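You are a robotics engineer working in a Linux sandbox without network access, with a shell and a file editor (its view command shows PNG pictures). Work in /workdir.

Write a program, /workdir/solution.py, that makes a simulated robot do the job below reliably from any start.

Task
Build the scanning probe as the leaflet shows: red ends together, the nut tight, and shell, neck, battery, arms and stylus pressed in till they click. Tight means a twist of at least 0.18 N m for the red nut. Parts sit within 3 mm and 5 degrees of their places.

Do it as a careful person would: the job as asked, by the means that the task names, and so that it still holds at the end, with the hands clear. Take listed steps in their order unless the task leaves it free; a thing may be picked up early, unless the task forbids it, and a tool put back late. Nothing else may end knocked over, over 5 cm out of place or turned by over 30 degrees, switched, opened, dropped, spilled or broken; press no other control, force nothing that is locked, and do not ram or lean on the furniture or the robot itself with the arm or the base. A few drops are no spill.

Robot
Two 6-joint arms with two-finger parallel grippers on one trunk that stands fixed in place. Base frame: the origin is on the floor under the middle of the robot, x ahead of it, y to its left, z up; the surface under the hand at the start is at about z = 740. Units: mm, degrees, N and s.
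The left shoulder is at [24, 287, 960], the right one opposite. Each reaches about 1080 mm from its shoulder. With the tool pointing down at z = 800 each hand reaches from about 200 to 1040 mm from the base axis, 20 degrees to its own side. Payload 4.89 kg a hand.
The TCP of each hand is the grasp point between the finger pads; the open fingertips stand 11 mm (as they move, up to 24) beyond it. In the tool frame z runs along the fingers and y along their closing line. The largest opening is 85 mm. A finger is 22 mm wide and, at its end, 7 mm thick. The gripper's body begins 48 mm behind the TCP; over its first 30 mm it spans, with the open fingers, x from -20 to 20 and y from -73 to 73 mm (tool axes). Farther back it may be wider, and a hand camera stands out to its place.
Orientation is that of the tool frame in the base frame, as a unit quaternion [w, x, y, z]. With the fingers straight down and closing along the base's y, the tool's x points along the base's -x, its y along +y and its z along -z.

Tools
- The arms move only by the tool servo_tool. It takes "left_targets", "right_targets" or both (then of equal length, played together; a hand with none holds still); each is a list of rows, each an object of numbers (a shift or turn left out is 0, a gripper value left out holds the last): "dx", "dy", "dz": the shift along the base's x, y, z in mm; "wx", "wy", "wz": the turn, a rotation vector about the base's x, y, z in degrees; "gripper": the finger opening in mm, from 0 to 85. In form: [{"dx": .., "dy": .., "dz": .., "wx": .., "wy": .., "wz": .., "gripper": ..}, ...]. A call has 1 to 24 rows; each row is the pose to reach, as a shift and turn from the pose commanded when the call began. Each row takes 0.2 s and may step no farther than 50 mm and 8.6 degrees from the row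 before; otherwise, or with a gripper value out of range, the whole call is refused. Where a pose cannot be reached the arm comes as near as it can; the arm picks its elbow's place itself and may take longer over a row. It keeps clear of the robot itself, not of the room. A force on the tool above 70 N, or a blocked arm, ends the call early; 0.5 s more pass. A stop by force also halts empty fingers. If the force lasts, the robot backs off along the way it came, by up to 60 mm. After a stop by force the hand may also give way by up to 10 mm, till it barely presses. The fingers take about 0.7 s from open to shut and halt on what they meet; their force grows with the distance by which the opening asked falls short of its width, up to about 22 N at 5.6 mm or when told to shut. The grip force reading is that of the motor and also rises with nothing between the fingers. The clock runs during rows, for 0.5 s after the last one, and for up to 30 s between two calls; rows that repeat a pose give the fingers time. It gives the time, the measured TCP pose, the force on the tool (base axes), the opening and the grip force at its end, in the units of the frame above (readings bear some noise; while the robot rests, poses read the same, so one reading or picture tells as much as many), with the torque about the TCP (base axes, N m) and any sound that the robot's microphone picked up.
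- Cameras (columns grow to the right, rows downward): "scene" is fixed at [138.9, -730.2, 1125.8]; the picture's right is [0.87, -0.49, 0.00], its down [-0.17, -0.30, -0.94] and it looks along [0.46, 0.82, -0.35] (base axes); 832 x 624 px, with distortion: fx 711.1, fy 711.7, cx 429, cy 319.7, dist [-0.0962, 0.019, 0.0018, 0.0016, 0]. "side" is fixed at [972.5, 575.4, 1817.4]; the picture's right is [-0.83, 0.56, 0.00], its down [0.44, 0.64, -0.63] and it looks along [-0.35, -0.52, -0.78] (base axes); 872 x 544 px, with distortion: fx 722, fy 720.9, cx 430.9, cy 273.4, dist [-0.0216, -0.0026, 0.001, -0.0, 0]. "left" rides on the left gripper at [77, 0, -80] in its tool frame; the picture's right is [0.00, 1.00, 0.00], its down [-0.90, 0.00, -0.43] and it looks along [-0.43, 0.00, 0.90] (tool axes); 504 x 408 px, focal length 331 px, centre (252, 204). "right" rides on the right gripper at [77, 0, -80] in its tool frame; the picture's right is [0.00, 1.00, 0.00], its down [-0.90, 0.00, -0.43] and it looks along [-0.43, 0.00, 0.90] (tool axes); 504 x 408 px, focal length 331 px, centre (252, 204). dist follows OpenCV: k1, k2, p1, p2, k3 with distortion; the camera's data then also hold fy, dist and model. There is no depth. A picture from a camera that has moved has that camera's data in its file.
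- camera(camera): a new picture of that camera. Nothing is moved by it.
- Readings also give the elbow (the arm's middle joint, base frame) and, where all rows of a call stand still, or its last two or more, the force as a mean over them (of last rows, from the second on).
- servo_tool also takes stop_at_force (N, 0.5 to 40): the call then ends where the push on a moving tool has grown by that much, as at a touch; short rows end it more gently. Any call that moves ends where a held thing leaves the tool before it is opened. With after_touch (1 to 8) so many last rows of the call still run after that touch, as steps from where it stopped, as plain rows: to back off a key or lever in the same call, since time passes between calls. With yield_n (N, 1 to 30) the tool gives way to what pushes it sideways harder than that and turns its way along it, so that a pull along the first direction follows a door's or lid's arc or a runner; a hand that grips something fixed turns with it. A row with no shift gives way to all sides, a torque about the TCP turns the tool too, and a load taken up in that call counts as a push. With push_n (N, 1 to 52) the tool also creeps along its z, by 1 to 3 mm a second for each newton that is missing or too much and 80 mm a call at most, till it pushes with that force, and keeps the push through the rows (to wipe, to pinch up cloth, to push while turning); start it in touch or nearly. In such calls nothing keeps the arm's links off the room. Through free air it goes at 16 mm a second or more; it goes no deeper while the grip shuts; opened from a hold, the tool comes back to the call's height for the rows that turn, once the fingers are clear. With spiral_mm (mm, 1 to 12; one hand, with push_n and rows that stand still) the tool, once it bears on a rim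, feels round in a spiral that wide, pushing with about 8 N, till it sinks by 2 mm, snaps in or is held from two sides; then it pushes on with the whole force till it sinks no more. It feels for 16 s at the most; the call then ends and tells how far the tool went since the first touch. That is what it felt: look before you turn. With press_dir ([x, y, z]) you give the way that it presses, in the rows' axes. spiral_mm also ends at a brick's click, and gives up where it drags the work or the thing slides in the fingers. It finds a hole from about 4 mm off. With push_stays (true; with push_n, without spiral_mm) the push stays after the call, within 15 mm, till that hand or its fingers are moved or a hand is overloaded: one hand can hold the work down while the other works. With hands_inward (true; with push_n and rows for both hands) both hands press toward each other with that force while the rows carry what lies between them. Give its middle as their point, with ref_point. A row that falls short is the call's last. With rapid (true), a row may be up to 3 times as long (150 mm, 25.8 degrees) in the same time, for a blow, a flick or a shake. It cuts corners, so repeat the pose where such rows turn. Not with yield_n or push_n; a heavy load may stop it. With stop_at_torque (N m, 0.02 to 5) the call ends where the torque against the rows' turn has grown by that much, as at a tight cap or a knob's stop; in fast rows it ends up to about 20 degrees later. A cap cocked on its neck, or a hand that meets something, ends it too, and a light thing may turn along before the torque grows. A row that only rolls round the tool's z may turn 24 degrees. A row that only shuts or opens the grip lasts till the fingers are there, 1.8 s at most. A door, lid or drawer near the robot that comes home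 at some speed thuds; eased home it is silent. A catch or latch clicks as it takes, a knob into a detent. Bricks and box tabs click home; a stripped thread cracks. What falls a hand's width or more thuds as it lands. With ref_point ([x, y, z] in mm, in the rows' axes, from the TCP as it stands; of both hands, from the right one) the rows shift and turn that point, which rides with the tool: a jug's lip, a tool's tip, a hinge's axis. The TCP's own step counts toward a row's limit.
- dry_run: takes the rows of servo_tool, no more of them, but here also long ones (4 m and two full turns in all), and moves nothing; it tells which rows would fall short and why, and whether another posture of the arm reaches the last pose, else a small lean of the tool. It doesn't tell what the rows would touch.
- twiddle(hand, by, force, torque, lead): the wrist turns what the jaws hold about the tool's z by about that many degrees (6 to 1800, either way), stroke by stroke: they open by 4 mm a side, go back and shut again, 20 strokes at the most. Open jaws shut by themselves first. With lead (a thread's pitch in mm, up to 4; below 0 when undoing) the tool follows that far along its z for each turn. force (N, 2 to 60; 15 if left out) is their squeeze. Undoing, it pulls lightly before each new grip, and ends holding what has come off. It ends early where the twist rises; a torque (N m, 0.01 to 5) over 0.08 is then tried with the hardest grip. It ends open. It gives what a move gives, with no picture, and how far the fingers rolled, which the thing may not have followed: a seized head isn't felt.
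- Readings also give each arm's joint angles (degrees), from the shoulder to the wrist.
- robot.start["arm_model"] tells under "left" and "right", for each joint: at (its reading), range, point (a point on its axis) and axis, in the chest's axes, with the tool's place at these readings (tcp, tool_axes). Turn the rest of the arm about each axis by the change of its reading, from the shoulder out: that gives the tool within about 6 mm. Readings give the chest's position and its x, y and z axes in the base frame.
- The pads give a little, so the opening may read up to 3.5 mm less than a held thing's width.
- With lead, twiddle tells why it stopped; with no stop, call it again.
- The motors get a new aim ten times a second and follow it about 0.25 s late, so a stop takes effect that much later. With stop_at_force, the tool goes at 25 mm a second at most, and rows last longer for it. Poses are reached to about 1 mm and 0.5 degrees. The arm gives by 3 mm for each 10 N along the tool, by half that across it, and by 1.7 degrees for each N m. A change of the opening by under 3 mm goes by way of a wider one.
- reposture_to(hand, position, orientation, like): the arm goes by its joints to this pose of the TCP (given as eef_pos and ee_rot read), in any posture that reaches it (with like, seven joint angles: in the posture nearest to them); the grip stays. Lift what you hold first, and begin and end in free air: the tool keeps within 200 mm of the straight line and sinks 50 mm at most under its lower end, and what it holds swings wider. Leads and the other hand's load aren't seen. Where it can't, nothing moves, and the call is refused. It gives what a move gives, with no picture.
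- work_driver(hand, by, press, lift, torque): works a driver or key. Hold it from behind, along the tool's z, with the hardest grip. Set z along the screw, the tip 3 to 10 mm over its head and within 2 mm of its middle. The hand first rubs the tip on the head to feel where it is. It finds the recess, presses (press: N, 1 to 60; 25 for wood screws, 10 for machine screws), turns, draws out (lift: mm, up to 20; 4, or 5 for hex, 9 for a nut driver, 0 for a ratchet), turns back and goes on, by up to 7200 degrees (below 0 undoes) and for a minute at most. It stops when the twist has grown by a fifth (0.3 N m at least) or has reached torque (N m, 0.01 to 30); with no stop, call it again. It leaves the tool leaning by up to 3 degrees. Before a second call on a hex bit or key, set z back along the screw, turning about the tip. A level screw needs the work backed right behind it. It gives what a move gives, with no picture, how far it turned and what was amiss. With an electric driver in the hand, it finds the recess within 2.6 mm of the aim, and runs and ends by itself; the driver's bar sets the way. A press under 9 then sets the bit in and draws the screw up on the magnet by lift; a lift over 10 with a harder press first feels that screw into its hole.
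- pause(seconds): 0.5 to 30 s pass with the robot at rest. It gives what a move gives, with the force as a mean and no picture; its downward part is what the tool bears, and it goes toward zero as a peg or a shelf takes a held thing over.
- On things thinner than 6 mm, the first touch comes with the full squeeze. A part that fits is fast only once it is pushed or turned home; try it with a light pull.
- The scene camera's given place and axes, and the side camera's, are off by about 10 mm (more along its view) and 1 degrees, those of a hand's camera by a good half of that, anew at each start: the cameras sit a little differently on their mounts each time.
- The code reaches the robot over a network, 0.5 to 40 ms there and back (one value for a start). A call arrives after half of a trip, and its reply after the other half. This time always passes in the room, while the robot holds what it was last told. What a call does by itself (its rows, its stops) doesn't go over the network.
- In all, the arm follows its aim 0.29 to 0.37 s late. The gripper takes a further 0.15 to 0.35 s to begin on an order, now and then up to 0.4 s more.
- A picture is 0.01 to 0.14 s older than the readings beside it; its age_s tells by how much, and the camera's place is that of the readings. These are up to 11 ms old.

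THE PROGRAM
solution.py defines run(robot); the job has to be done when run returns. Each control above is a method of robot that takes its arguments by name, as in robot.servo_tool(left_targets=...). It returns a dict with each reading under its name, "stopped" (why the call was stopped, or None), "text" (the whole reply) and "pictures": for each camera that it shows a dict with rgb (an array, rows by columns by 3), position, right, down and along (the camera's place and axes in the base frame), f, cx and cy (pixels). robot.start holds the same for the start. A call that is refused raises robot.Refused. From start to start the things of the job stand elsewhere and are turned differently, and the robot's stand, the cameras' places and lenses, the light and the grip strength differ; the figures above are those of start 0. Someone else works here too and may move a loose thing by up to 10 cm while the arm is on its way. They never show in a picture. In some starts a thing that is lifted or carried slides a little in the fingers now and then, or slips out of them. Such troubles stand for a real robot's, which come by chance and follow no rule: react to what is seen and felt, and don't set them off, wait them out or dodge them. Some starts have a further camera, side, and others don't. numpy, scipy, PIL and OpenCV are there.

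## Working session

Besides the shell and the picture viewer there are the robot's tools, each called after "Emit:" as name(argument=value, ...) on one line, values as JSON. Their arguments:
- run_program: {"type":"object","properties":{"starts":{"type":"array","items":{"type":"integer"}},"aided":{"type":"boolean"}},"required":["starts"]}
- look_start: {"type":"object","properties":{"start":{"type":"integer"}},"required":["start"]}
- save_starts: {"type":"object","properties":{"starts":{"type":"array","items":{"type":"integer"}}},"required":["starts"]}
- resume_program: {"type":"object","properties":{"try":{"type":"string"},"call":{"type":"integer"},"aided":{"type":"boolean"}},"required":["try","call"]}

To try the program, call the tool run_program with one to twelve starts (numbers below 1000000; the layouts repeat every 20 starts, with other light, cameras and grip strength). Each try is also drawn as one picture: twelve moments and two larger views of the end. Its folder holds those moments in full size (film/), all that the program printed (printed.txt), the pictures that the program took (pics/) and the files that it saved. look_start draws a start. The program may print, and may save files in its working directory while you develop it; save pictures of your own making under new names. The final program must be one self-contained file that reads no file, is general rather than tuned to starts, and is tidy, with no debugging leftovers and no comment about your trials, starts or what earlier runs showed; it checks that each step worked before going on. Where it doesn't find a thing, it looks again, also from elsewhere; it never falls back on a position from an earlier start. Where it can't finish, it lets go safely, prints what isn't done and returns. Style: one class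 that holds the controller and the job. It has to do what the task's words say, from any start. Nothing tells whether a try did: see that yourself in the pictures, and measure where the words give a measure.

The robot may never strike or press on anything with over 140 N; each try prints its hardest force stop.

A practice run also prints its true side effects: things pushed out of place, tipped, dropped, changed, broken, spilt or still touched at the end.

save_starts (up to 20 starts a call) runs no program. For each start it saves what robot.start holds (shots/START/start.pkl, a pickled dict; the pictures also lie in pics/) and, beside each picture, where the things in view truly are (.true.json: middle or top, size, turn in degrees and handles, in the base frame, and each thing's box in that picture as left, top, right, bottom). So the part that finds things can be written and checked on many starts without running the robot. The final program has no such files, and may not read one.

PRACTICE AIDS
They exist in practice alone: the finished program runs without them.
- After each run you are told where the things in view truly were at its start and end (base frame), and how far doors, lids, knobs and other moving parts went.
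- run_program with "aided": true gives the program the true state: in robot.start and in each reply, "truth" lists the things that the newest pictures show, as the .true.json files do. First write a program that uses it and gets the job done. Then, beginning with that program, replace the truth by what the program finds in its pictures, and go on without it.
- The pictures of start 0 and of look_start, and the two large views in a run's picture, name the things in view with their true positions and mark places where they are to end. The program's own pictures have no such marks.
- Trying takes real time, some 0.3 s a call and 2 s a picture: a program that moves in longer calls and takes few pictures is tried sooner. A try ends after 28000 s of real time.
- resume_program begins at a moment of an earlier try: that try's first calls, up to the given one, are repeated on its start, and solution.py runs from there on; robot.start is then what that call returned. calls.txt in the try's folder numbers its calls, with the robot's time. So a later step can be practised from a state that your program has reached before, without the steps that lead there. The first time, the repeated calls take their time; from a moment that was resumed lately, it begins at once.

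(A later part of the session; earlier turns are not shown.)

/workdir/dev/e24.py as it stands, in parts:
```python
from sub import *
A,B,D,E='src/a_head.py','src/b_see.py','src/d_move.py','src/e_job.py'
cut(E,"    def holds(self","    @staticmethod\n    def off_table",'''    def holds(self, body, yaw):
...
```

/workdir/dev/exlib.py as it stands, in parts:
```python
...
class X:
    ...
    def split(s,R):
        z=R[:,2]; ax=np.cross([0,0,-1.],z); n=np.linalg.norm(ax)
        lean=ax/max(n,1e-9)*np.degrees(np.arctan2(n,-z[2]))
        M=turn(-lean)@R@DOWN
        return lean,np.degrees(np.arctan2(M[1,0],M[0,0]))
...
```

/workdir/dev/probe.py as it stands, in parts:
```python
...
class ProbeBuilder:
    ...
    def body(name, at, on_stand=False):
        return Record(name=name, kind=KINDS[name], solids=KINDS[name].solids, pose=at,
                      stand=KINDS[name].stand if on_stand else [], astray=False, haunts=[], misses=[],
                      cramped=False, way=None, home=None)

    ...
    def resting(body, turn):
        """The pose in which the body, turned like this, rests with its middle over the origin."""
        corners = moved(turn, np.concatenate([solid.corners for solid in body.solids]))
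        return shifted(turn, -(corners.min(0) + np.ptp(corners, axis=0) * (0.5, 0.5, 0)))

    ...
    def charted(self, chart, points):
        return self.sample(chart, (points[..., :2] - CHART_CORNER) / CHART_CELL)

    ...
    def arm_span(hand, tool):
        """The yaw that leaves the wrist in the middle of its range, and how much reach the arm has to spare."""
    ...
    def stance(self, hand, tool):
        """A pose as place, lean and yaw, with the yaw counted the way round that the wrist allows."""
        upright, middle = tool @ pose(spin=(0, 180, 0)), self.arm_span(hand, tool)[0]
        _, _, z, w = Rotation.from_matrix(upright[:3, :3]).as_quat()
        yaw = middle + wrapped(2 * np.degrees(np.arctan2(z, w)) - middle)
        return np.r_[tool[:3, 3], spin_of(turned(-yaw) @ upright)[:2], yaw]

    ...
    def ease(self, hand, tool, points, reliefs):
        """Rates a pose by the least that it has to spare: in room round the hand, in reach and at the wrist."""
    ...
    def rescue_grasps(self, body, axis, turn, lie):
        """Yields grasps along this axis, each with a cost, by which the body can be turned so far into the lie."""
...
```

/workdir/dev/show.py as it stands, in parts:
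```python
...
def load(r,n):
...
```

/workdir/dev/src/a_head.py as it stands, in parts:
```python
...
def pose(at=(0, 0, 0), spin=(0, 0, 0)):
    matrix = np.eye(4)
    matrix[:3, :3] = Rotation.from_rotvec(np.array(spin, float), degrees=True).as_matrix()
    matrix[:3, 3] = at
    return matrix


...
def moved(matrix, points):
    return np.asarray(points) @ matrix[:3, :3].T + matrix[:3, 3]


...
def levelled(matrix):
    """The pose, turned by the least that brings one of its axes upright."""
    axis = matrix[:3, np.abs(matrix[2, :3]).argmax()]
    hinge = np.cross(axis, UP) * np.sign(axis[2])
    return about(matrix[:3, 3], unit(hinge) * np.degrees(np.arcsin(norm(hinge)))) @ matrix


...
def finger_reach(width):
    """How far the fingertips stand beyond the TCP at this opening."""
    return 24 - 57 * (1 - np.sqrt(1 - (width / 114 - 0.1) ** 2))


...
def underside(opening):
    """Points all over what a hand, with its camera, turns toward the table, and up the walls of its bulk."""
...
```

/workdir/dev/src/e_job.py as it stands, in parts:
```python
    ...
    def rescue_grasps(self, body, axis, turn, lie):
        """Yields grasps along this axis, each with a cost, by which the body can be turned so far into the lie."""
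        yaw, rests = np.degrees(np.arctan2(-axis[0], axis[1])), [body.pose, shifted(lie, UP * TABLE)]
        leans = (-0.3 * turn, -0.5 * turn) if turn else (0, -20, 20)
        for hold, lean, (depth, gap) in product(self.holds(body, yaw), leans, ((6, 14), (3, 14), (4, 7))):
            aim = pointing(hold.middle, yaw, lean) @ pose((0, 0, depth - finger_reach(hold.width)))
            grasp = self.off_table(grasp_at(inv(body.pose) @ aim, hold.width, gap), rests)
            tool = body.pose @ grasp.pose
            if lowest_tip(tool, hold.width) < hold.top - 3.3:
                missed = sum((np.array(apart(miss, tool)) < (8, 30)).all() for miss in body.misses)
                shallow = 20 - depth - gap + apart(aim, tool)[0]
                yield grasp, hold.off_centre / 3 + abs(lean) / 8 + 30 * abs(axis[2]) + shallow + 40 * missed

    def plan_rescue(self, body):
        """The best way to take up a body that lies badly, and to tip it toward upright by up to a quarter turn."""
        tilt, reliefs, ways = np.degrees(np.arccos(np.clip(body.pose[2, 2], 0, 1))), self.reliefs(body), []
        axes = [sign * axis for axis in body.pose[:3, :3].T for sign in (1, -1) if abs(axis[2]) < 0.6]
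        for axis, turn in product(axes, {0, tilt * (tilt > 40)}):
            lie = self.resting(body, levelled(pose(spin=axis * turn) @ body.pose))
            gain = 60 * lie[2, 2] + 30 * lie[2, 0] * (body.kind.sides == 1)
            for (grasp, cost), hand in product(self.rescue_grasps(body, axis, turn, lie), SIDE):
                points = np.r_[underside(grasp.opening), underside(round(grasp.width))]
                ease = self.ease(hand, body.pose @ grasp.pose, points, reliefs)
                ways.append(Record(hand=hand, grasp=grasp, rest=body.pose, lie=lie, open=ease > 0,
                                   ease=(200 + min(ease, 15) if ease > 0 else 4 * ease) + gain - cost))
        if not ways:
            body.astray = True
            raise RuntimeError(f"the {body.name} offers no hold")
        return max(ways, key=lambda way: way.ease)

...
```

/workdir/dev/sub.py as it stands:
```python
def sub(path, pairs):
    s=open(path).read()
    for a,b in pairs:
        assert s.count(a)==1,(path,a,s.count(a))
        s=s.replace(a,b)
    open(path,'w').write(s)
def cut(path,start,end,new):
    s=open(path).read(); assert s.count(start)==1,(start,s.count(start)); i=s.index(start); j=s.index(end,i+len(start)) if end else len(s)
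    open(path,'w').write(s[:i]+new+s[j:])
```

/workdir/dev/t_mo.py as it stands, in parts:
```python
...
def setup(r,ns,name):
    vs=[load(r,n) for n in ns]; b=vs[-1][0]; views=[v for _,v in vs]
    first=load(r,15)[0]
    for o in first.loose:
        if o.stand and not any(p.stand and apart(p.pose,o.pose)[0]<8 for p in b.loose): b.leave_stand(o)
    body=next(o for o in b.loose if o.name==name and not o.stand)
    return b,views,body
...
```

```bash
cd /workdir/dev; cat t_mo3.py; OMP_NUM_THREADS=1 python3 t_mo3.py 023_start7001:705.4 023_start7008:1432.8
```

```text
"""t_mo3.py run:time ... replays the make_out at these times"""
from t_mo import *
def at(r,t):
    looks=[]
    for l in open(f'{rundir(r)}/log.txt'):
        if m:=re.search(r'LOOK (\d+)',l): looks.append(int(m[1]))
        if (m:=re.search(r'make_out (\w+) \[([^\]]*)\] (\S+)',l)) and abs(float(l.split()[0])-t)<1: return looks[-3:],m[1],np.array(m[2].split(),float),m[3]
if __name__=='__main__':
  ims=[]
  for x in sys.argv[1:]:
    r,t=x.split(':'); ns,name,spot,old=at(r,float(t)); b,views,body=setup(r,ns,name); t0=time.time(); m=b.make_out(views,body,spot,b.things(body)); o=m.bodies[0]
    print(x,ns[0],name,spot.round(),old,f'-> {m.score:.2f}',o.pose[:3,3],round(yaw_of(o.pose)),judge(b,views,o)[0],f'{time.time()-t0:.0f}s',flush=True)
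    for v in views:
        im=draw(b,v,[o],k=2,gain=0.75); c=np.int32(b.project(v,b.centre(o))*2); c=np.clip(c,210,[1008-210,816-210]); ims.append(im[c[1]-210:c[1]+210,c[0]-210:c[0]+210])
  sheet(ims,'/tmp/m.png',3)
023_start7001:705.4 92 nut [ 596. -234.] 0.53 -> 0.55 [ 604.1 -231.8  753.6] -50 true [ 597. -237.  754.] tilt 90 | off 0.8 tilt 90 5s
023_start7008:1432.8 186 board [628.  90.] 0.54 -> 0.53 [641.5  80.8 742.2] -41 true [628.  89. 742.] tilt 90 | off 0.4 tilt 90 7s
```

View /tmp/m.png

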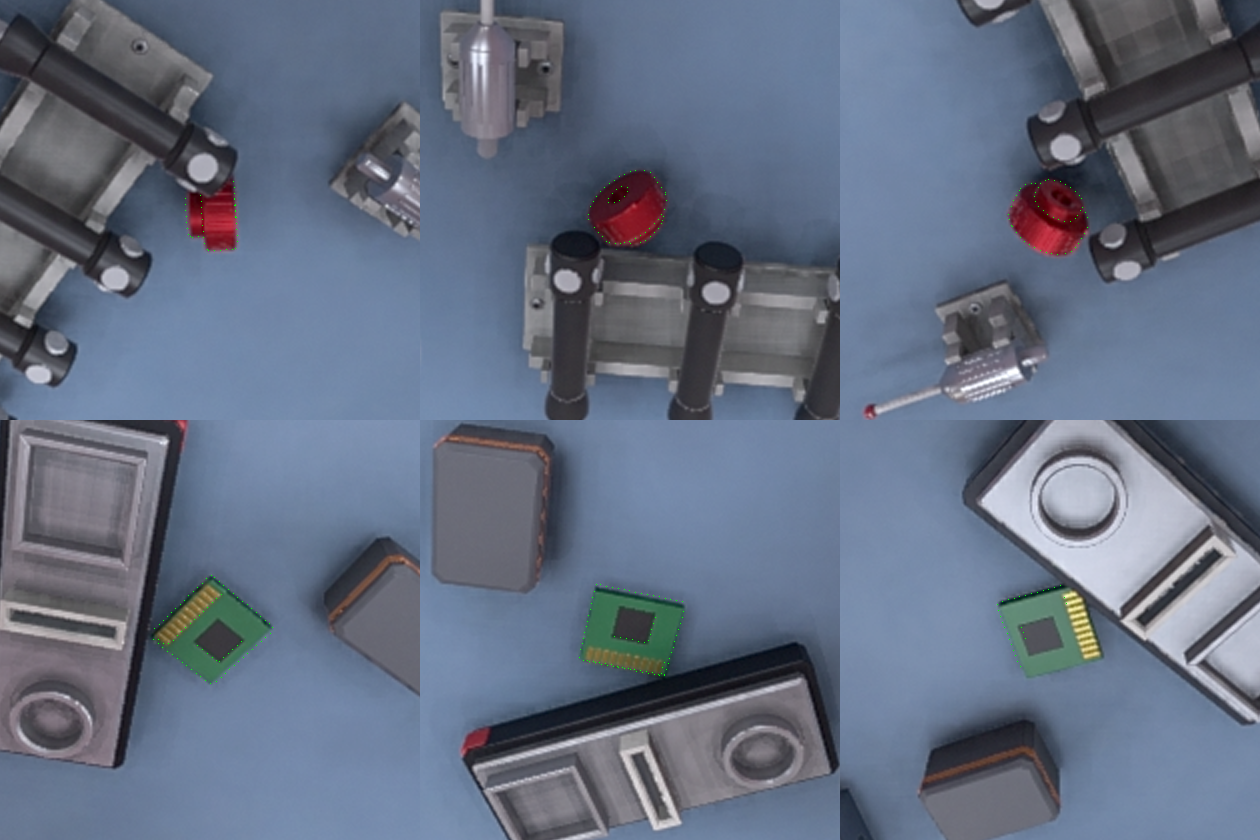

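```bash
cd /workdir/dev; cat > t_res3.py <<'E'
import time; from t_mo3 import *
for x in sys.argv[1:]:
    r,t=x.split(':'); ns,name,spot,old=at(r,float(t)); b,views,body=setup(r,ns,name)
    d=load(r,ns[-1]+1)[0]; body.pose=next(o for o in d.loose if o.name==name and not o.stand).pose
    tilt,reliefs=np.degrees(np.arccos(np.clip(body.pose[2,2],0,1))),b.reliefs(body)
    axes=[sign*axis for axis in body.pose[:3,:3].T for sign in (1,-1) if abs(axis[2])<0.6]
    for axis in axes:
      for turn in {0,tilt*(tilt>40)}:
        lie=b.resting(body,levelled(pose(spin=axis*turn)@body.pose)); rows=[]
        for grasp,cost in b.rescue_grasps(body,axis,turn,lie):
          for hand in SIDE:
            T=body.pose@grasp.pose
            points=np.r_[underside(grasp.opening),underside(round(grasp.width))]; p=moved(T,points)
            g=(p[:,2]-TABLE-b.charted(reliefs[0],p)); 
            rows.append((b.ease(hand,T,points,reliefs),hand,round(cost,1),round(grasp.width,1),grasp.opening,b.stance(hand,T)[3:],moved(T,(0,0,finger_reach(grasp.width))),'gap',g.min().round(1),points[g.argmin()],'reach',round(b.arm_span(hand,T)[1])))
        rows.sort(key=lambda r:-r[0]); print(name,axis,round(turn),lie[2,:3],len(rows))
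        for r in rows[:2]: print('    ',round(r[0],1),*r[1:])
E
OMP_NUM_THREADS=1 python3 t_res3.py 023_start7001:705.4 023_start7008:1432.8
```

```text
nut [ 0.6 -0.8 -0. ] 0 [ 0.  1. -0.] 80
     -21.7 right 9.5 27.1 41 [   0.    20.  -140.5] [ 589.2 -244.1  750.8] gap -19.3 [ 6.  22.5 23.5] reach 154
     -22.6 right 15.5 27.1 34 [   0.    20.  -140.5] [ 589.5 -243.9  749.8] gap -20.3 [ 6.  22.5 23.5] reach 153
nut [ 0.6 -0.8 -0. ] 90 [ 0. -0. -1.] 24
     -28.0 right 7.7 27.1 41 [  -0.   -27.  -140.5] [ 599.7 -235.5  750.9] gap -25.4 [12. 25. 22.] reach 208
     -28.1 right 7.6 27.1 41 [  -0.   -27.  -140.5] [ 599.7 -235.5  750.8] gap -25.5 [12. 25. 22.] reach 208
nut [-0.6  0.8  0. ] 0 [ 0.  1. -0.] 80
     -20.0 right 9.5 27.1 41 [ -0.  -20.   39.5] [ 589.2 -244.1  750.8] gap -19.3 [ -6.  -22.5  23.5] reach 154
     -21.0 right 15.5 27.1 34 [  0.  -20.   39.5] [ 589.5 -243.9  749.8] gap -20.3 [ -6.  -22.5  23.5] reach 153
nut [-0.6  0.8  0. ] 90 [-0. -0.  1.] 48
     -17.3 right 12.6 27.1 41 [ -0.  -45.   39.5] [ 590.  -243.4  751.5] gap -16.4 [ -6.  -22.5  23.5] reach 66
     -19.3 right 10.4 27.1 41 [ -0.  -27.   39.5] [ 589.5 -243.9  750.9] gap -18.5 [ -6.  -22.5  23.5] reach 133
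nut [-0.8 -0.6  0. ] 0 [ 0.  1. -0.] 126
     -4.4 right 11.5 16.8 24 [  0.  -20.  129.5] [ 596.8 -236.1  749.8] gap -2.2 [ -8.7 -29.    5.7] reach 203
     -6.4 right 14.2 16.8 24 [  0.  -20.  129.5] [ 591.7 -229.9  749.8] gap -4.2 [ -2.9 -29.    5.7] reach 203
nut [-0.8 -0.6  0. ] 90 [ 1. -0. -0.] 78
     2.7 right 20.8 16.8 24 [ -0.  -27.  129.5] [ 596.  -235.1  756.4] gap 6.9 [-14.5 -25.5   5.9] reach 206
     2.7 right 31.0 16.8 24 [ -0.  -27.  129.5] [ 596.  -235.1  764.2] gap 14.7 [-14.5 -25.5   5.9] reach 214
nut [ 0.8  0.6 -0. ] 0 [ 0.  1. -0.] 126
     -3.0 right 11.5 16.8 24 [  0.   20.  -50.5] [ 596.8 -236.1  749.8] gap -2.2 [ 8.7 29.   5.7] reach 203
     -5.0 right 14.2 16.8 24 [ -0.   20.  -50.5] [ 591.7 -229.9  749.8] gap -4.2 [ 2.9 29.   5.7] reach 203
nut [ 0.8  0.6 -0. ] 90 [-1. -0.  0.] 78
     3.9 right 31.0 16.8 24 [ -0.  -27.  -50.5] [ 599.3 -239.1  764.2] gap 1.8 [14.5 29.   5.7] reach 161
     0.2 left 31.0 16.8 24 [ -0.  -27.  -50.5] [ 599.3 -239.1  764.2] gap 1.8 [14.5 29.   5.7] reach 136
board [-0.5 -0.8  0. ] 0 [-1. -0. -0.] 198
     -3.9 right 23.1 33.8 41 [  0.  -20.  148.1] [615.   97.3 744.4] gap -0.0 [ 14.5 -34.    4.9] reach 137
     -4.6 left 17.5 33.8 48 [ -0.  -20.  148.1] [611.6  99.4 744.4] gap -0.7 [-8.7 41.   3. ] reach 191
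board [-0.5 -0.8  0. ] 90 [ 0. -0. -1.] 96
     -13.0 left 31.9 33.8 41 [ -0.  -45.  148.1] [623.3  92.1 748.8] gap -10.1 [ 14.5 -34.    4.9] reach 58
     -14.1 right 31.9 33.8 41 [ -0.  -45.  148.1] [623.3  92.1 748.8] gap -10.1 [ 14.5 -34.    4.9] reach 80
board [ 0.5  0.8 -0. ] 0 [-1. -0. -0.] 198
     -0.2 left 23.1 33.8 41 [  0.   20.  -31.9] [615.   97.3 744.4] gap -0.0 [-14.5  34.    4.9] reach 186
     -0.9 left 17.5 33.8 48 [  0.   20.  -31.9] [611.6  99.4 744.4] gap -0.7 [  8.7 -41.    3. ] reach 191
board [ 0.5  0.8 -0. ] 90 [ 0. -0.  1.] 96
     -8.5 left 23.0 33.8 41 [ -0.  -27.  -31.9] [619.6  94.4 745.7] gap -8.2 [  8.7 -37.5   4. ] reach 118
     -8.5 left 27.0 33.8 41 [ -0.  -27.  -31.9] [609.4 100.8 745.7] gap -8.2 [  8.7 -37.5   4. ] reach 118
board [-0.8  0.5 -0. ] 0 [-1. -0. -0.] 198
     -3.7 left 17.7 32.0 39 [ 0.  -0.  58.1] [617.3  72.3 740.3] gap -2.3 [-14.5 -36.5   4.3] reach 185
     -4.2 right 17.7 32.0 39 [ 0.  -0.  58.1] [617.3  72.3 740.3] gap -2.3 [-14.5 -36.5   4.3] reach 183
board [-0.8  0.5 -0. ] 90 [ 0.  1. -0.] 102
     -19.9 left 21.6 32.0 39 [  0.  -27.   58.1] [629.1  91.1 745.7] gap -18.4 [-12.  -28.5  22.3] reach 159
     -19.9 left 20.3 32.0 39 [ -0.  -27.   58.1] [626.9  87.7 745.7] gap -18.4 [-12.  -28.5  22.3] reach 160
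board [ 0.8 -0.5  0. ] 0 [-1. -0. -0.] 198
     -4.0 left 17.7 32.0 39 [  -0.    -0.  -121.9] [617.3  72.3 740.3] gap -2.3 [14.5 36.5  4.3] reach 185
     -6.3 right 17.7 32.0 39 [  -0.    -0.  -121.9] [617.3  72.3 740.3] gap -2.3 [14.5 36.5  4.3] reach 183
board [ 0.8 -0.5  0. ] 90 [ 0. -1.  0.] 102
     -21.8 left 23.6 32.0 39 [   0.   -27.  -121.9] [624.8  84.2 746.3] gap -19.8 [12.  28.5 22.3] reach 182
     -22.7 left 31.9 32.0 39 [   0.   -45.  -121.9] [625.   84.6 748.8] gap -20.6 [12.  28.5 22.3] reach 159
```

```bash
cd /workdir/dev; cat > e25.py <<'E'
from sub import *
sub('src/e_job.py',[("if turn else (0, -20, 20)","if turn else (0, -20, 20, -35, 35)"),
("((6, 14), (3, 14), (4, 7))):","((6, 14), (3, 14), (4, 7), (0, 7))):"),
("if ease > 0 else 4 * ease)","if ease > 0 else 20 * ease)")])
E
python3 e25.py; sh mk.sh; OMP_NUM_THREADS=1 python3 t_res2.py 023_start7001:705.4 023_start7008:1432.8; cat ../solution.py
```

```text
023_start7001:705.4 nut right 187.4 [ 597.7 -237.1  753.6] [ 595.1 -234.   753.6] 16.8 24 [ 20.  -50.5] -> [ 0.  1. -0.] 1.5
023_start7001:705.4 nut right 185.9 [ 597.7 -237.1  753.6] [ 595.1 -234.   753.6] 16.8 24 [-20.  129.5] -> [ 0.  1. -0.] 1.5
023_start7001:705.4 nut right 172.9 [ 597.7 -237.1  753.6] [ 599.3 -239.1  764.2] 16.8 24 [-27.  -50.5] -> [-1. -0.  0.] 1.4
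023_start7001:705.4 nut right 171.7 [ 597.7 -237.1  753.6] [ 596.  -235.1  764.2] 16.8 24 [-27.  129.5] -> [ 1. -0. -0.] 1.4
023_start7008:1432.8 board left -27.6 [627.9  89.3 742.2] [615.   97.3 744.4] 33.8 41 [ 20.  -31.9] -> [-1. -0. -0.] 2.6
023_start7008:1432.8 board left -67.6 [627.9  89.3 742.2] [615.   97.3 744.4] 33.8 41 [ 20.  -31.9] -> [-1. -0. -0.] 2.4
023_start7008:1432.8 board left -86.8 [627.9  89.3 742.2] [608.  101.6 747.2] 33.8 41 [-35.  -31.9] -> [-1. -0. -0.] 2.4
023_start7008:1432.8 board left -90.1 [627.9  89.3 742.2] [621.8  79.5 747.2] 32.0 39 [  35.  -121.9] -> [-1. -0. -0.] 2.7
import sys; sys.path.insert(0,'/workdir/dev')
import logged
def run(robot): logged.run(robot)
```

Emit:
run_program(starts=[150,151,152,153], aided=true)

```text
start 150: the program ran to its end; ended at 932 s after 429 calls; force stops 0; side effects: none; picture: runs/024_start150/film.png
truly, at the start (base frame, mm): scanner base middle [652.0, 155.0, 755.0], turned 21.0 degrees; laser module middle [528.0, 172.0, 755.0], turned -77.0 degrees; camera module middle [537.0, -150.0, 755.0], turned -146.0 degrees; circuit board middle [540.0, 252.0, 759.0], turned -90.0 degrees; target hub middle [604.0, -16.0, 751.0], turned -36.0 degrees; scanner shell middle [714.0, 5.0, 765.0], turned 93.0 degrees; scanner neck middle [437.0, -77.0, 790.0], turned 43.0 degrees; grey battery middle [489.0, 55.0, 753.0], turned 121.0 degrees; red nut middle [469.0, -359.0, 748.0], turned 166.0 degrees; probe stylus middle [534.0, -286.0, 764.0], turned -90.0 degrees; target arm middle [652.0, -105.0, 763.0], turned -90.0 degrees; target arm middle [652.0, -155.0, 763.0], turned -90.0 degrees; target arm middle [652.0, -206.0, 763.0], turned -90.0 degrees; target arm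 middle [652.0, -256.0, 763.0], turned -90.0 degrees; battery carton middle [830.0, 430.0, 770.0], turned -84.0 degrees; module carton middle [850.0, -420.0, 770.0], turned -95.0 degrees
truly, at the end (base frame, mm): scanner base middle [420.0, 199.0, 755.0], turned -89.0 degrees; laser module middle [419.0, 243.0, 776.0], turned -75.0 degrees; camera module middle [421.0, 157.0, 776.0], turned -89.0 degrees; circuit board middle [420.0, 199.0, 777.0], turned -89.0 degrees; target hub middle [419.0, 231.0, 874.0], turned 1.0 degrees; scanner shell middle [420.0, 191.0, 782.0], turned -89.0 degrees; scanner neck middle [420.0, 231.0, 849.0], turned 91.0 degrees; grey battery middle [420.0, 164.0, 812.0], turned -89.0 degrees; red nut middle [420.0, 231.0, 893.0], turned 173.0 degrees; probe stylus middle [421.0, 83.0, 780.0], turned 1.0 degrees; target arm middle [477.0, 232.0, 874.0], turned 91.0 degrees; target arm middle [419.0, 289.0, 874.0], turned -179.0 degrees; target arm middle [362.0, 231.0, 874.0], turned -89.0 degrees; target arm middle [420.0, 174.0, 874.0], turned 1.0 degrees
The probe is built.
t 931.7 real 1404 built 14 {'snap': 8} twist -0.2

start 151: the program ran to its end; ended at 922 s after 407 calls; force stops 0; side effects: none; picture: runs/024_start151/film.png
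truly, at the start (base frame, mm): scanner base middle [444.0, 26.0, 755.0], turned 45.0 degrees; laser module middle [692.0, 81.0, 755.0], turned 73.0 degrees; camera module middle [551.0, 101.0, 755.0], turned -76.0 degrees; circuit board middle [540.0, 252.0, 759.0], turned -90.0 degrees; target hub middle [555.0, 16.0, 751.0], turned 0.0 degrees; scanner shell middle [666.0, 310.0, 765.0], turned 30.0 degrees; scanner neck middle [385.0, -177.0, 790.0], turned -120.0 degrees; grey battery middle [635.0, 74.0, 753.0], turned -72.0 degrees; red nut middle [736.0, -5.0, 748.0], turned 11.0 degrees; probe stylus middle [534.0, -286.0, 764.0], turned -90.0 degrees; target arm middle [652.0, -105.0, 763.0], turned -90.0 degrees; target arm middle [652.0, -155.0, 763.0], turned -90.0 degrees; target arm middle [652.0, -206.0, 763.0], turned -90.0 degrees; target arm middle [652.0, -256.0, 763.0], turned -90.0 degrees; module carton middle [850.0, -420.0, 770.0], turned -95.0 degrees; scanner leaflet middle [912.0, 9.0, 873.0], turned -92.0 degrees
truly, at the end (base frame, mm): scanner base middle [417.0, 92.0, 755.0], turned -89.0 degrees; laser module middle [416.0, 135.0, 776.0], turned 46.0 degrees; camera module middle [418.0, 50.0, 776.0], turned -179.0 degrees; circuit board middle [417.0, 92.0, 777.0], turned -89.0 degrees; target hub middle [417.0, 124.0, 874.0], turned 90.0 degrees; scanner shell middle [417.0, 84.0, 782.0], turned -89.0 degrees; scanner neck middle [417.0, 124.0, 849.0], turned -179.0 degrees; grey battery middle [418.0, 57.0, 812.0], turned -89.0 degrees; red nut middle [417.0, 124.0, 893.0], turned -3.0 degrees; probe stylus middle [419.0, -24.0, 780.0], turned 1.0 degrees; target arm middle [474.0, 124.0, 874.0], turned 90.0 degrees; target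 arm middle [417.0, 181.0, 874.0], turned 180.0 degrees; target arm middle [359.0, 124.0, 874.0], turned -90.0 degrees; target arm middle [417.0, 66.0, 874.0], turned 0.0 degrees
The probe is built.
t 921.8 real 1430 built 14 {'snap': 8} twist -1.1

start 152: the program ran to its end; ended at 855 s after 400 calls; force stops 0; side effects: none; picture: runs/024_start152/film.png
truly, at the start (base frame, mm): scanner base middle [651.0, 115.0, 755.0], turned -99.0 degrees; laser module middle [516.0, 122.0, 755.0], turned -96.0 degrees; camera module middle [457.0, 412.0, 755.0], turned 64.0 degrees; circuit board middle [590.0, 352.0, 759.0], turned -90.0 degrees; target hub middle [467.0, -165.0, 751.0], turned 94.0 degrees; scanner shell middle [702.0, 337.0, 765.0], turned 99.0 degrees; scanner neck middle [794.0, 249.0, 790.0], turned 46.0 degrees; grey battery middle [387.0, 192.0, 753.0], turned 178.0 degrees; red nut middle [538.0, 210.0, 748.0], turned 62.0 degrees; probe stylus middle [584.0, -186.0, 764.0], turned -90.0 degrees; target arm middle [702.0, -5.0, 763.0], turned -90.0 degrees; target arm middle [702.0, -55.0, 763.0], turned -90.0 degrees; target arm middle [702.0, -106.0, 763.0], turned -90.0 degrees; target arm middle [702.0, -156.0, 763.0], turned -90.0 degrees; scanner leaflet middle [938.0, 194.0, 873.0], turned -93.0 degrees; battery carton middle [880.0, 530.0, 770.0], turned -84.0 degrees
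truly, at the end (base frame, mm): scanner base middle [629.0, 160.0, 755.0], turned -89.0 degrees; laser module middle [628.0, 203.0, 776.0], turned -65.0 degrees; camera module middle [630.0, 118.0, 776.0], turned 1.0 degrees; circuit board middle [629.0, 160.0, 777.0], turned -89.0 degrees; target hub middle [629.0, 192.0, 874.0], turned -179.0 degrees; scanner shell middle [629.0, 152.0, 782.0], turned -89.0 degrees; scanner neck middle [629.0, 192.0, 849.0], turned 91.0 degrees; grey battery middle [629.0, 125.0, 812.0], turned -89.0 degrees; red nut middle [629.0, 192.0, 893.0], turned 8.0 degrees; probe stylus middle [630.0, 44.0, 780.0], turned 1.0 degrees; target arm middle [686.0, 193.0, 874.0], turned 91.0 degrees; target arm middle [628.0, 250.0, 874.0], turned -179.0 degrees; target arm middle [572.0, 191.0, 874.0], turned -89.0 degrees; target arm middle [630.0, 135.0, 874.0], turned 1.0 degrees
The probe is built.
t 855.2 real 1284 built 14 {'snap': 8} twist 0.2

start 153: the program ran to its end; ended at 950 s after 412 calls; force stops 0; side effects: none; picture: runs/024_start153/film.png
truly, at the start (base frame, mm): scanner base middle [682.0, -48.0, 755.0], turned -93.0 degrees; laser module middle [603.0, -119.0, 755.0], turned -67.0 degrees; camera module middle [561.0, -58.0, 755.0], turned 170.0 degrees; circuit board middle [640.0, 202.0, 759.0], turned -90.0 degrees; target hub middle [658.0, -192.0, 751.0], turned -163.0 degrees; scanner shell middle [785.0, 153.0, 765.0], turned -95.0 degrees; scanner neck middle [671.0, 94.0, 790.0], turned -148.0 degrees; grey battery middle [773.0, -55.0, 753.0], turned -56.0 degrees; red nut middle [836.0, -171.0, 748.0], turned -129.0 degrees; probe stylus middle [634.0, -336.0, 764.0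], turned -90.0 degrees; target arm middle [752.0, -154.0, 763.0], turned -90.0 degrees; target arm middle [752.0, -204.0, 763.0], turned -90.0 degrees; target arm middle [752.0, -256.0, 763.0], turned -90.0 degrees; target arm middle [752.0, -306.0, 763.0], turned -90.0 degrees; battery carton middle [930.0, 380.0, 770.0], turned -84.0 degrees
truly, at the end (base frame, mm): scanner base middle [492.0, 100.0, 755.0], turned -89.0 degrees; laser module middle [491.0, 143.0, 776.0], turned -66.0 degrees; camera module middle [494.0, 58.0, 776.0], turned 91.0 degrees; circuit board middle [492.0, 100.0, 777.0], turned -89.0 degrees; target hub middle [492.0, 132.0, 874.0], turned -179.0 degrees; scanner shell middle [493.0, 92.0, 782.0], turned -89.0 degrees; scanner neck middle [492.0, 132.0, 849.0], turned -89.0 degrees; grey battery middle [493.0, 65.0, 812.0], turned 91.0 degrees; red nut middle [492.0, 132.0, 893.0], turned -118.0 degrees; probe stylus middle [495.0, -16.0, 780.0], turned 1.0 degrees; target arm middle [549.0, 133.0, 874.0], turned 91.0 degrees; target arm middle [491.0, 189.0, 874.0], turned -179.0 degrees; target arm middle [435.0, 131.0, 874.0], turned -89.0 degrees; target arm middle [493.0, 75.0, 874.0], turned 1.0 degrees
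The probe is built.
t 950.4 real 1411 built 14 {'snap': 8} twist -0.3
```

```bash
cd /workdir/dev; cat t_stats.py | head -50; OMP_NUM_THREADS=1 python3 t_stats.py 024; for s in 150 151 152 153; do echo == $s; grep -E "^ *[0-9.]+ +(!|< take False|< insert False|rescue|TRUTH|> look_for|> take_stock|< approach False|> press_anew|> put_aside|> look_about)" ../runs/024_start$s/log.txt | cut -c1-170; done
```

```text
import sys,glob,re
for d in sorted(sum((glob.glob(f'/workdir/runs/{r}*') for r in sys.argv[1:]),[])):
    out=[]; name=None; n=0; on=False; last=''
    for l in open(d+'/log.txt'):
        m=re.search(r'> insert (\w+) (\w+)',l)
        if m: name=m[2][:3]; n=0; extra=''
        if '> feel_in' in l: on=True; continue
        if on and ' . ' in l[:20]: n+=1
        elif on: on=False
        if '> press_anew' in l: extra='+'
        if '< insert' in l: out.append(f"{name}{n//2}{extra}{'' if 'True' in l else 'X'}")
        if 'heard' in l:
            for w in re.findall(r'heard: (\w+)',l):
                if w!='snap': out.append('<'+w+'>')
        if '! ' in l[:22] and l[7:].strip().startswith('! ') and l!=last:
            msg=re.search(r'\((.*)\)',l)[1][:40]
            if not out or out[-1]!='!'+msg: out.append('!'+msg)
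        if '> look_about' in l: out.append('la')
        if '> hold_shell' in l and '> mend' in last: out.append('MEND')
        last=l
    print(d[-3:],' '.join(out))
150 la la las1 boa1 cam1 she1 nec7 la bat1 hub1 nut1 arm2 arm1 arm4 arm1 sty1
151 la la las2 boa1 cam2 she1 nec3 bat1 hub1 nut1 arm1 arm1 arm1 arm1 sty1
152 la la las1 boa1 cam1 she1 nec1 bat2 hub1 nut1 arm1 arm2 arm1 arm1 sty1
153 la la las1 boa1 cam1 she1 nec5 bat1 hub1 nut1 arm3 arm1 arm1 arm1 sty1
== 150
   5.0     TRUTH probe stylus [ 534. -286.  764.] -90.0 tilt 90
   5.0     TRUTH target arm [ 652. -105.  763.] -90.0 tilt 90
   5.0     TRUTH target arm [ 652. -155.  763.] -90.0 tilt 90
   5.0     TRUTH target arm [ 652. -206.  763.] -90.0 tilt 90
   5.0     TRUTH target arm [ 652. -256.  763.] -90.0 tilt 90
  25.0    > look_about right 80 0
  53.2    > look_about left 80 0
 113.3     TRUTH scanner base [420. 200. 755.] -90.0 tilt 0
 130.0      TRUTH laser module [420. 244. 799.] -77.0 tilt 1
 141.6      TRUTH laser module [421. 243. 776.] -77.0 tilt 0
 157.4      TRUTH circuit board [420. 200. 801.] -90.0 tilt 0
 166.5      TRUTH circuit board [420. 200. 777.] -90.0 tilt 0
 187.0      TRUTH camera module [420. 158. 799.] -90.0 tilt 0
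 196.3      TRUTH camera module [421. 158. 776.] -90.0 tilt 0
 227.9      TRUTH scanner shell [490. 192. 835.] -90.0 tilt 0
 239.9      TRUTH scanner shell [420. 193. 782.] -90.0 tilt 0
 243.0     < approach False
 261.3      TRUTH scanner neck [419. 233. 869.] 90.0 tilt 0
 285.9      TRUTH scanner neck [420. 233. 849.] 90.0 tilt 0
 291.0      TRUTH grey battery [541. 110. 753.] 136.0 tilt 0
 291.0     < approach False
 291.0     > look_for battery
 294.5      > look_about left
 336.0      TRUTH grey battery [421. 166. 834.] -90.0 tilt 0
 345.8      TRUTH grey battery [420. 166. 812.] -90.0 tilt 0
 369.0      TRUTH target hub [420. 234. 928.] 0.0 tilt 0
 381.2      TRUTH target hub [420. 232. 874.] 0.0 tilt 0
 406.4      TRUTH red nut [419. 232. 923.] -165.0 tilt 1
 661.9      TRUTH target arm [453. 118. 875.] 1.0 tilt 90
 676.1      TRUTH target arm [452. 145. 874.] 1.0 tilt 90
 703.1      TRUTH target arm [363. 170. 874.] -90.0 tilt 90
 732.3      TRUTH target arm [423.  86. 873.] 0.0 tilt 90
 743.2      TRUTH target arm [420. 113. 874.] 1.0 tilt 90
 768.9      TRUTH target arm [388. 257. 874.] -179.0 tilt 90
 768.9      TRUTH target arm [332. 199. 874.] -89.0 tilt 90
 799.1      TRUTH target arm [390. 117. 875.] 1.0 tilt 90
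 818.2      TRUTH target arm [390. 143. 874.] 1.0 tilt 90
 845.3      TRUTH target arm [477. 232. 874.] 90.0 tilt 90
 845.3      TRUTH target arm [419. 288. 874.] -180.0 tilt 90
 845.3      TRUTH target arm [362. 231. 874.] -90.0 tilt 90
 880.2      TRUTH target arm [419. 147. 873.] 1.0 tilt 90
 890.5      TRUTH target arm [420. 174. 874.] 1.0 tilt 90
 910.7      TRUTH probe stylus [422.  60. 780.] 1.0 tilt 90
 920.1      TRUTH probe stylus [421.  83. 780.] 1.0 tilt 90
== 151
   5.4     TRUTH probe stylus [ 534. -286.  764.] -90.0 tilt 90
   5.4     TRUTH target arm [ 652. -105.  763.] -90.0 tilt 90
   5.4     TRUTH target arm [ 652. -155.  763.] -90.0 tilt 90
   5.4     TRUTH target arm [ 652. -206.  763.] -90.0 tilt 90
   5.4     TRUTH target arm [ 652. -256.  763.] -90.0 tilt 90
  25.3    > look_about right 80 0
  52.1    > look_about left 80 0
 110.4     TRUTH scanner base [419.  90. 755.] -90.0 tilt 0
 127.5      TRUTH laser module [420. 133. 798.] 43.0 tilt 0
 139.0      TRUTH laser module [418. 133. 776.] 45.0 tilt 0
 156.5      TRUTH circuit board [418.  90. 800.] -89.0 tilt 0
 166.7      TRUTH circuit board [419.  90. 777.] -90.0 tilt 0
 185.4      TRUTH camera module [418.  48. 797.] -179.0 tilt 0
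 198.4      TRUTH camera module [419.  48. 776.] -180.0 tilt 0
 221.3      TRUTH scanner shell [490.  83. 835.] -89.0 tilt 0
 234.1      TRUTH scanner shell [418.  82. 782.] -90.0 tilt 0
 258.8      TRUTH scanner neck [418. 122. 871.] -179.0 tilt 0
 277.5      TRUTH scanner neck [418. 122. 849.] -179.0 tilt 0
 300.4      TRUTH grey battery [418.  54. 835.] -90.0 tilt 0
 310.8      TRUTH grey battery [419.  55. 812.] -89.0 tilt 0
 337.6      TRUTH target hub [417. 121. 928.] 90.0 tilt 0
 351.0      TRUTH target hub [418. 123. 874.] 90.0 tilt 0
 373.5      TRUTH red nut [417. 123. 923.] 72.0 tilt 0
 667.5      TRUTH target arm [452.   9. 875.] 1.0 tilt 90
 677.1      TRUTH target arm [451.  35. 874.] 0.0 tilt 90
 704.2      TRUTH target arm [362.  60. 874.] -90.0 tilt 90
 732.4      TRUTH target arm [421. -22. 872.] 0.0 tilt 90
 743.5      TRUTH target arm [420.   3. 874.] 0.0 tilt 90
 768.5      TRUTH target arm [387. 148. 874.] -180.0 tilt 90
 768.5      TRUTH target arm [329.  90. 874.] -90.0 tilt 90
 798.9      TRUTH target arm [388.   8. 875.] 1.0 tilt 90
 808.5      TRUTH target arm [387.  33. 874.] 0.0 tilt 90
 836.2      TRUTH target arm [474. 123. 874.] 90.0 tilt 90
 836.2      TRUTH target arm [417. 180. 874.] 180.0 tilt 90
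 836.2      TRUTH target arm [360. 123. 874.] -90.0 tilt 90
 870.4      TRUTH target arm [417.  40. 874.] 1.0 tilt 90
 879.9      TRUTH target arm [417.  66. 874.] 0.0 tilt 90
 900.8      TRUTH probe stylus [420. -50. 780.] 1.0 tilt 90
 910.3      TRUTH probe stylus [419. -24. 780.] 1.0 tilt 90
== 152
   5.5     TRUTH probe stylus [ 584. -186.  764.] -90.0 tilt 90
   5.5     TRUTH target arm [702.  -5. 763.] -90.0 tilt 90
   5.5     TRUTH target arm [702. -55. 763.] -90.0 tilt 90
   5.5     TRUTH target arm [ 702. -106.  763.] -90.0 tilt 90
   5.5     TRUTH target arm [ 702. -156.  763.] -90.0 tilt 90
  26.1    > look_about right 80 0
  56.8    > look_about left 80 0
  98.8     TRUTH scanner base [629. 160. 755.] -90.0 tilt 0
 114.5      TRUTH laser module [630. 204. 798.] -66.0 tilt 0
 123.2      TRUTH laser module [630. 203. 776.] -66.0 tilt 0
 139.8      TRUTH circuit board [630. 160. 801.] -90.0 tilt 0
 149.2      TRUTH circuit board [629. 160. 777.] -90.0 tilt 0
 170.8      TRUTH camera module [629. 118. 798.] 0.0 tilt 0
 180.0      TRUTH camera module [629. 118. 776.] 0.0 tilt 0
 208.2      TRUTH scanner shell [700. 152. 835.] -90.0 tilt 0
 220.0      TRUTH scanner shell [629. 153. 782.] -91.0 tilt 0
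 241.4      TRUTH scanner neck [629. 193. 872.] 90.0 tilt 0
 252.8      TRUTH scanner neck [630. 193. 849.] 90.0 tilt 0
 275.1      TRUTH grey battery [629. 125. 833.] -90.0 tilt 0
 287.8      TRUTH grey battery [629. 126. 812.] -91.0 tilt 0
 313.6      TRUTH target hub [628. 193. 928.] 180.0 tilt 0
 325.9      TRUTH target hub [630. 193. 874.] 180.0 tilt 0
 343.3      TRUTH red nut [629. 193. 923.] 32.0 tilt 0
 597.3      TRUTH target arm [663.  78. 874.] 1.0 tilt 90
 608.0      TRUTH target arm [662. 104. 874.] 0.0 tilt 90
 634.8      TRUTH target arm [573. 129. 874.] -89.0 tilt 90
 663.2      TRUTH target arm [631.  48. 875.] 0.0 tilt 90
 675.9      TRUTH target arm [631.  72. 874.] 1.0 tilt 90
 700.7      TRUTH target arm [596. 218. 874.] -179.0 tilt 90
 700.7      TRUTH target arm [540. 160. 874.] -89.0 tilt 90
 731.8      TRUTH target arm [600.  78. 875.] 1.0 tilt 90
 742.5      TRUTH target arm [599. 103. 874.] 1.0 tilt 90
 769.9      TRUTH target arm [686. 193. 874.] 91.0 tilt 90
 769.9      TRUTH target arm [628. 250. 874.] -179.0 tilt 90
 769.9      TRUTH target arm [571. 191. 874.] -89.0 tilt 90
 804.6      TRUTH target arm [631. 109. 875.] 1.0 tilt 90
 814.2      TRUTH target arm [630. 135. 874.] 1.0 tilt 90
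 834.1      TRUTH probe stylus [630.  21. 780.] 0.0 tilt 90
 843.3      TRUTH probe stylus [630.  44. 780.] 1.0 tilt 90
== 153
   5.4     TRUTH probe stylus [ 634. -336.  764.] -90.0 tilt 90
   5.4     TRUTH target arm [ 752. -154.  763.] -90.0 tilt 90
   5.4     TRUTH target arm [ 752. -204.  763.] -90.0 tilt 90
   5.4     TRUTH target arm [ 752. -256.  763.] -90.0 tilt 90
   5.4     TRUTH target arm [ 752. -306.  763.] -90.0 tilt 90
  25.9    > look_about right 80 0
  60.4    > look_about left 80 0
 121.8     TRUTH scanner base [491.  99. 755.] -90.0 tilt 0
 145.0      TRUTH laser module [491. 143. 797.] -67.0 tilt 0
 154.4      TRUTH laser module [490. 143. 776.] -67.0 tilt 0
 172.1      TRUTH circuit board [491. 100. 801.] -90.0 tilt 0
 181.9      TRUTH circuit board [491. 100. 777.] -90.0 tilt 0
 201.5      TRUTH camera module [490.  57. 797.] 90.0 tilt 0
 212.3      TRUTH camera module [491.  58. 776.] 90.0 tilt 0
 237.2      TRUTH scanner shell [561.  92. 835.] -90.0 tilt 0
 249.6      TRUTH scanner shell [490.  91. 782.] -90.0 tilt 0
 271.8      TRUTH scanner neck [491. 132. 872.] -90.0 tilt 0
 297.5      TRUTH scanner neck [490. 131. 849.] -90.0 tilt 0
 325.4      TRUTH grey battery [490.  64. 834.] 90.0 tilt 0
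 335.7      TRUTH grey battery [490.  64. 812.] 90.0 tilt 0
 358.1      TRUTH target hub [491. 132. 928.] 180.0 tilt 0
 371.1      TRUTH target hub [491. 132. 874.] 180.0 tilt 0
 396.0      TRUTH red nut [491. 132. 924.] -99.0 tilt 0
 679.9      TRUTH target arm [525.  18. 875.] 0.0 tilt 90
 696.3      TRUTH target arm [525.  44. 874.] 1.0 tilt 90
 724.4      TRUTH target arm [436.  67. 874.] -89.0 tilt 90
 754.7      TRUTH target arm [494. -14. 875.] 1.0 tilt 90
 764.9      TRUTH target arm [494.  10. 874.] 1.0 tilt 90
 790.9      TRUTH target arm [460. 155. 874.] -179.0 tilt 90
 790.9      TRUTH target arm [403.  97. 874.] -89.0 tilt 90
 822.4      TRUTH target arm [462.  15. 874.] 1.0 tilt 90
 833.7      TRUTH target arm [461.  41. 874.] 1.0 tilt 90
 861.8      TRUTH target arm [549. 133. 874.] 91.0 tilt 90
 861.8      TRUTH target arm [491. 189. 874.] -179.0 tilt 90
 861.8      TRUTH target arm [434. 131. 874.] -89.0 tilt 90
 896.9      TRUTH target arm [491.  49. 874.] 1.0 tilt 90
 907.1      TRUTH target arm [493.  75. 874.] 1.0 tilt 90
 928.0      TRUTH probe stylus [495. -39. 781.] 0.0 tilt 90
 938.5      TRUTH probe stylus [495. -16. 780.] 1.0 tilt 90
```

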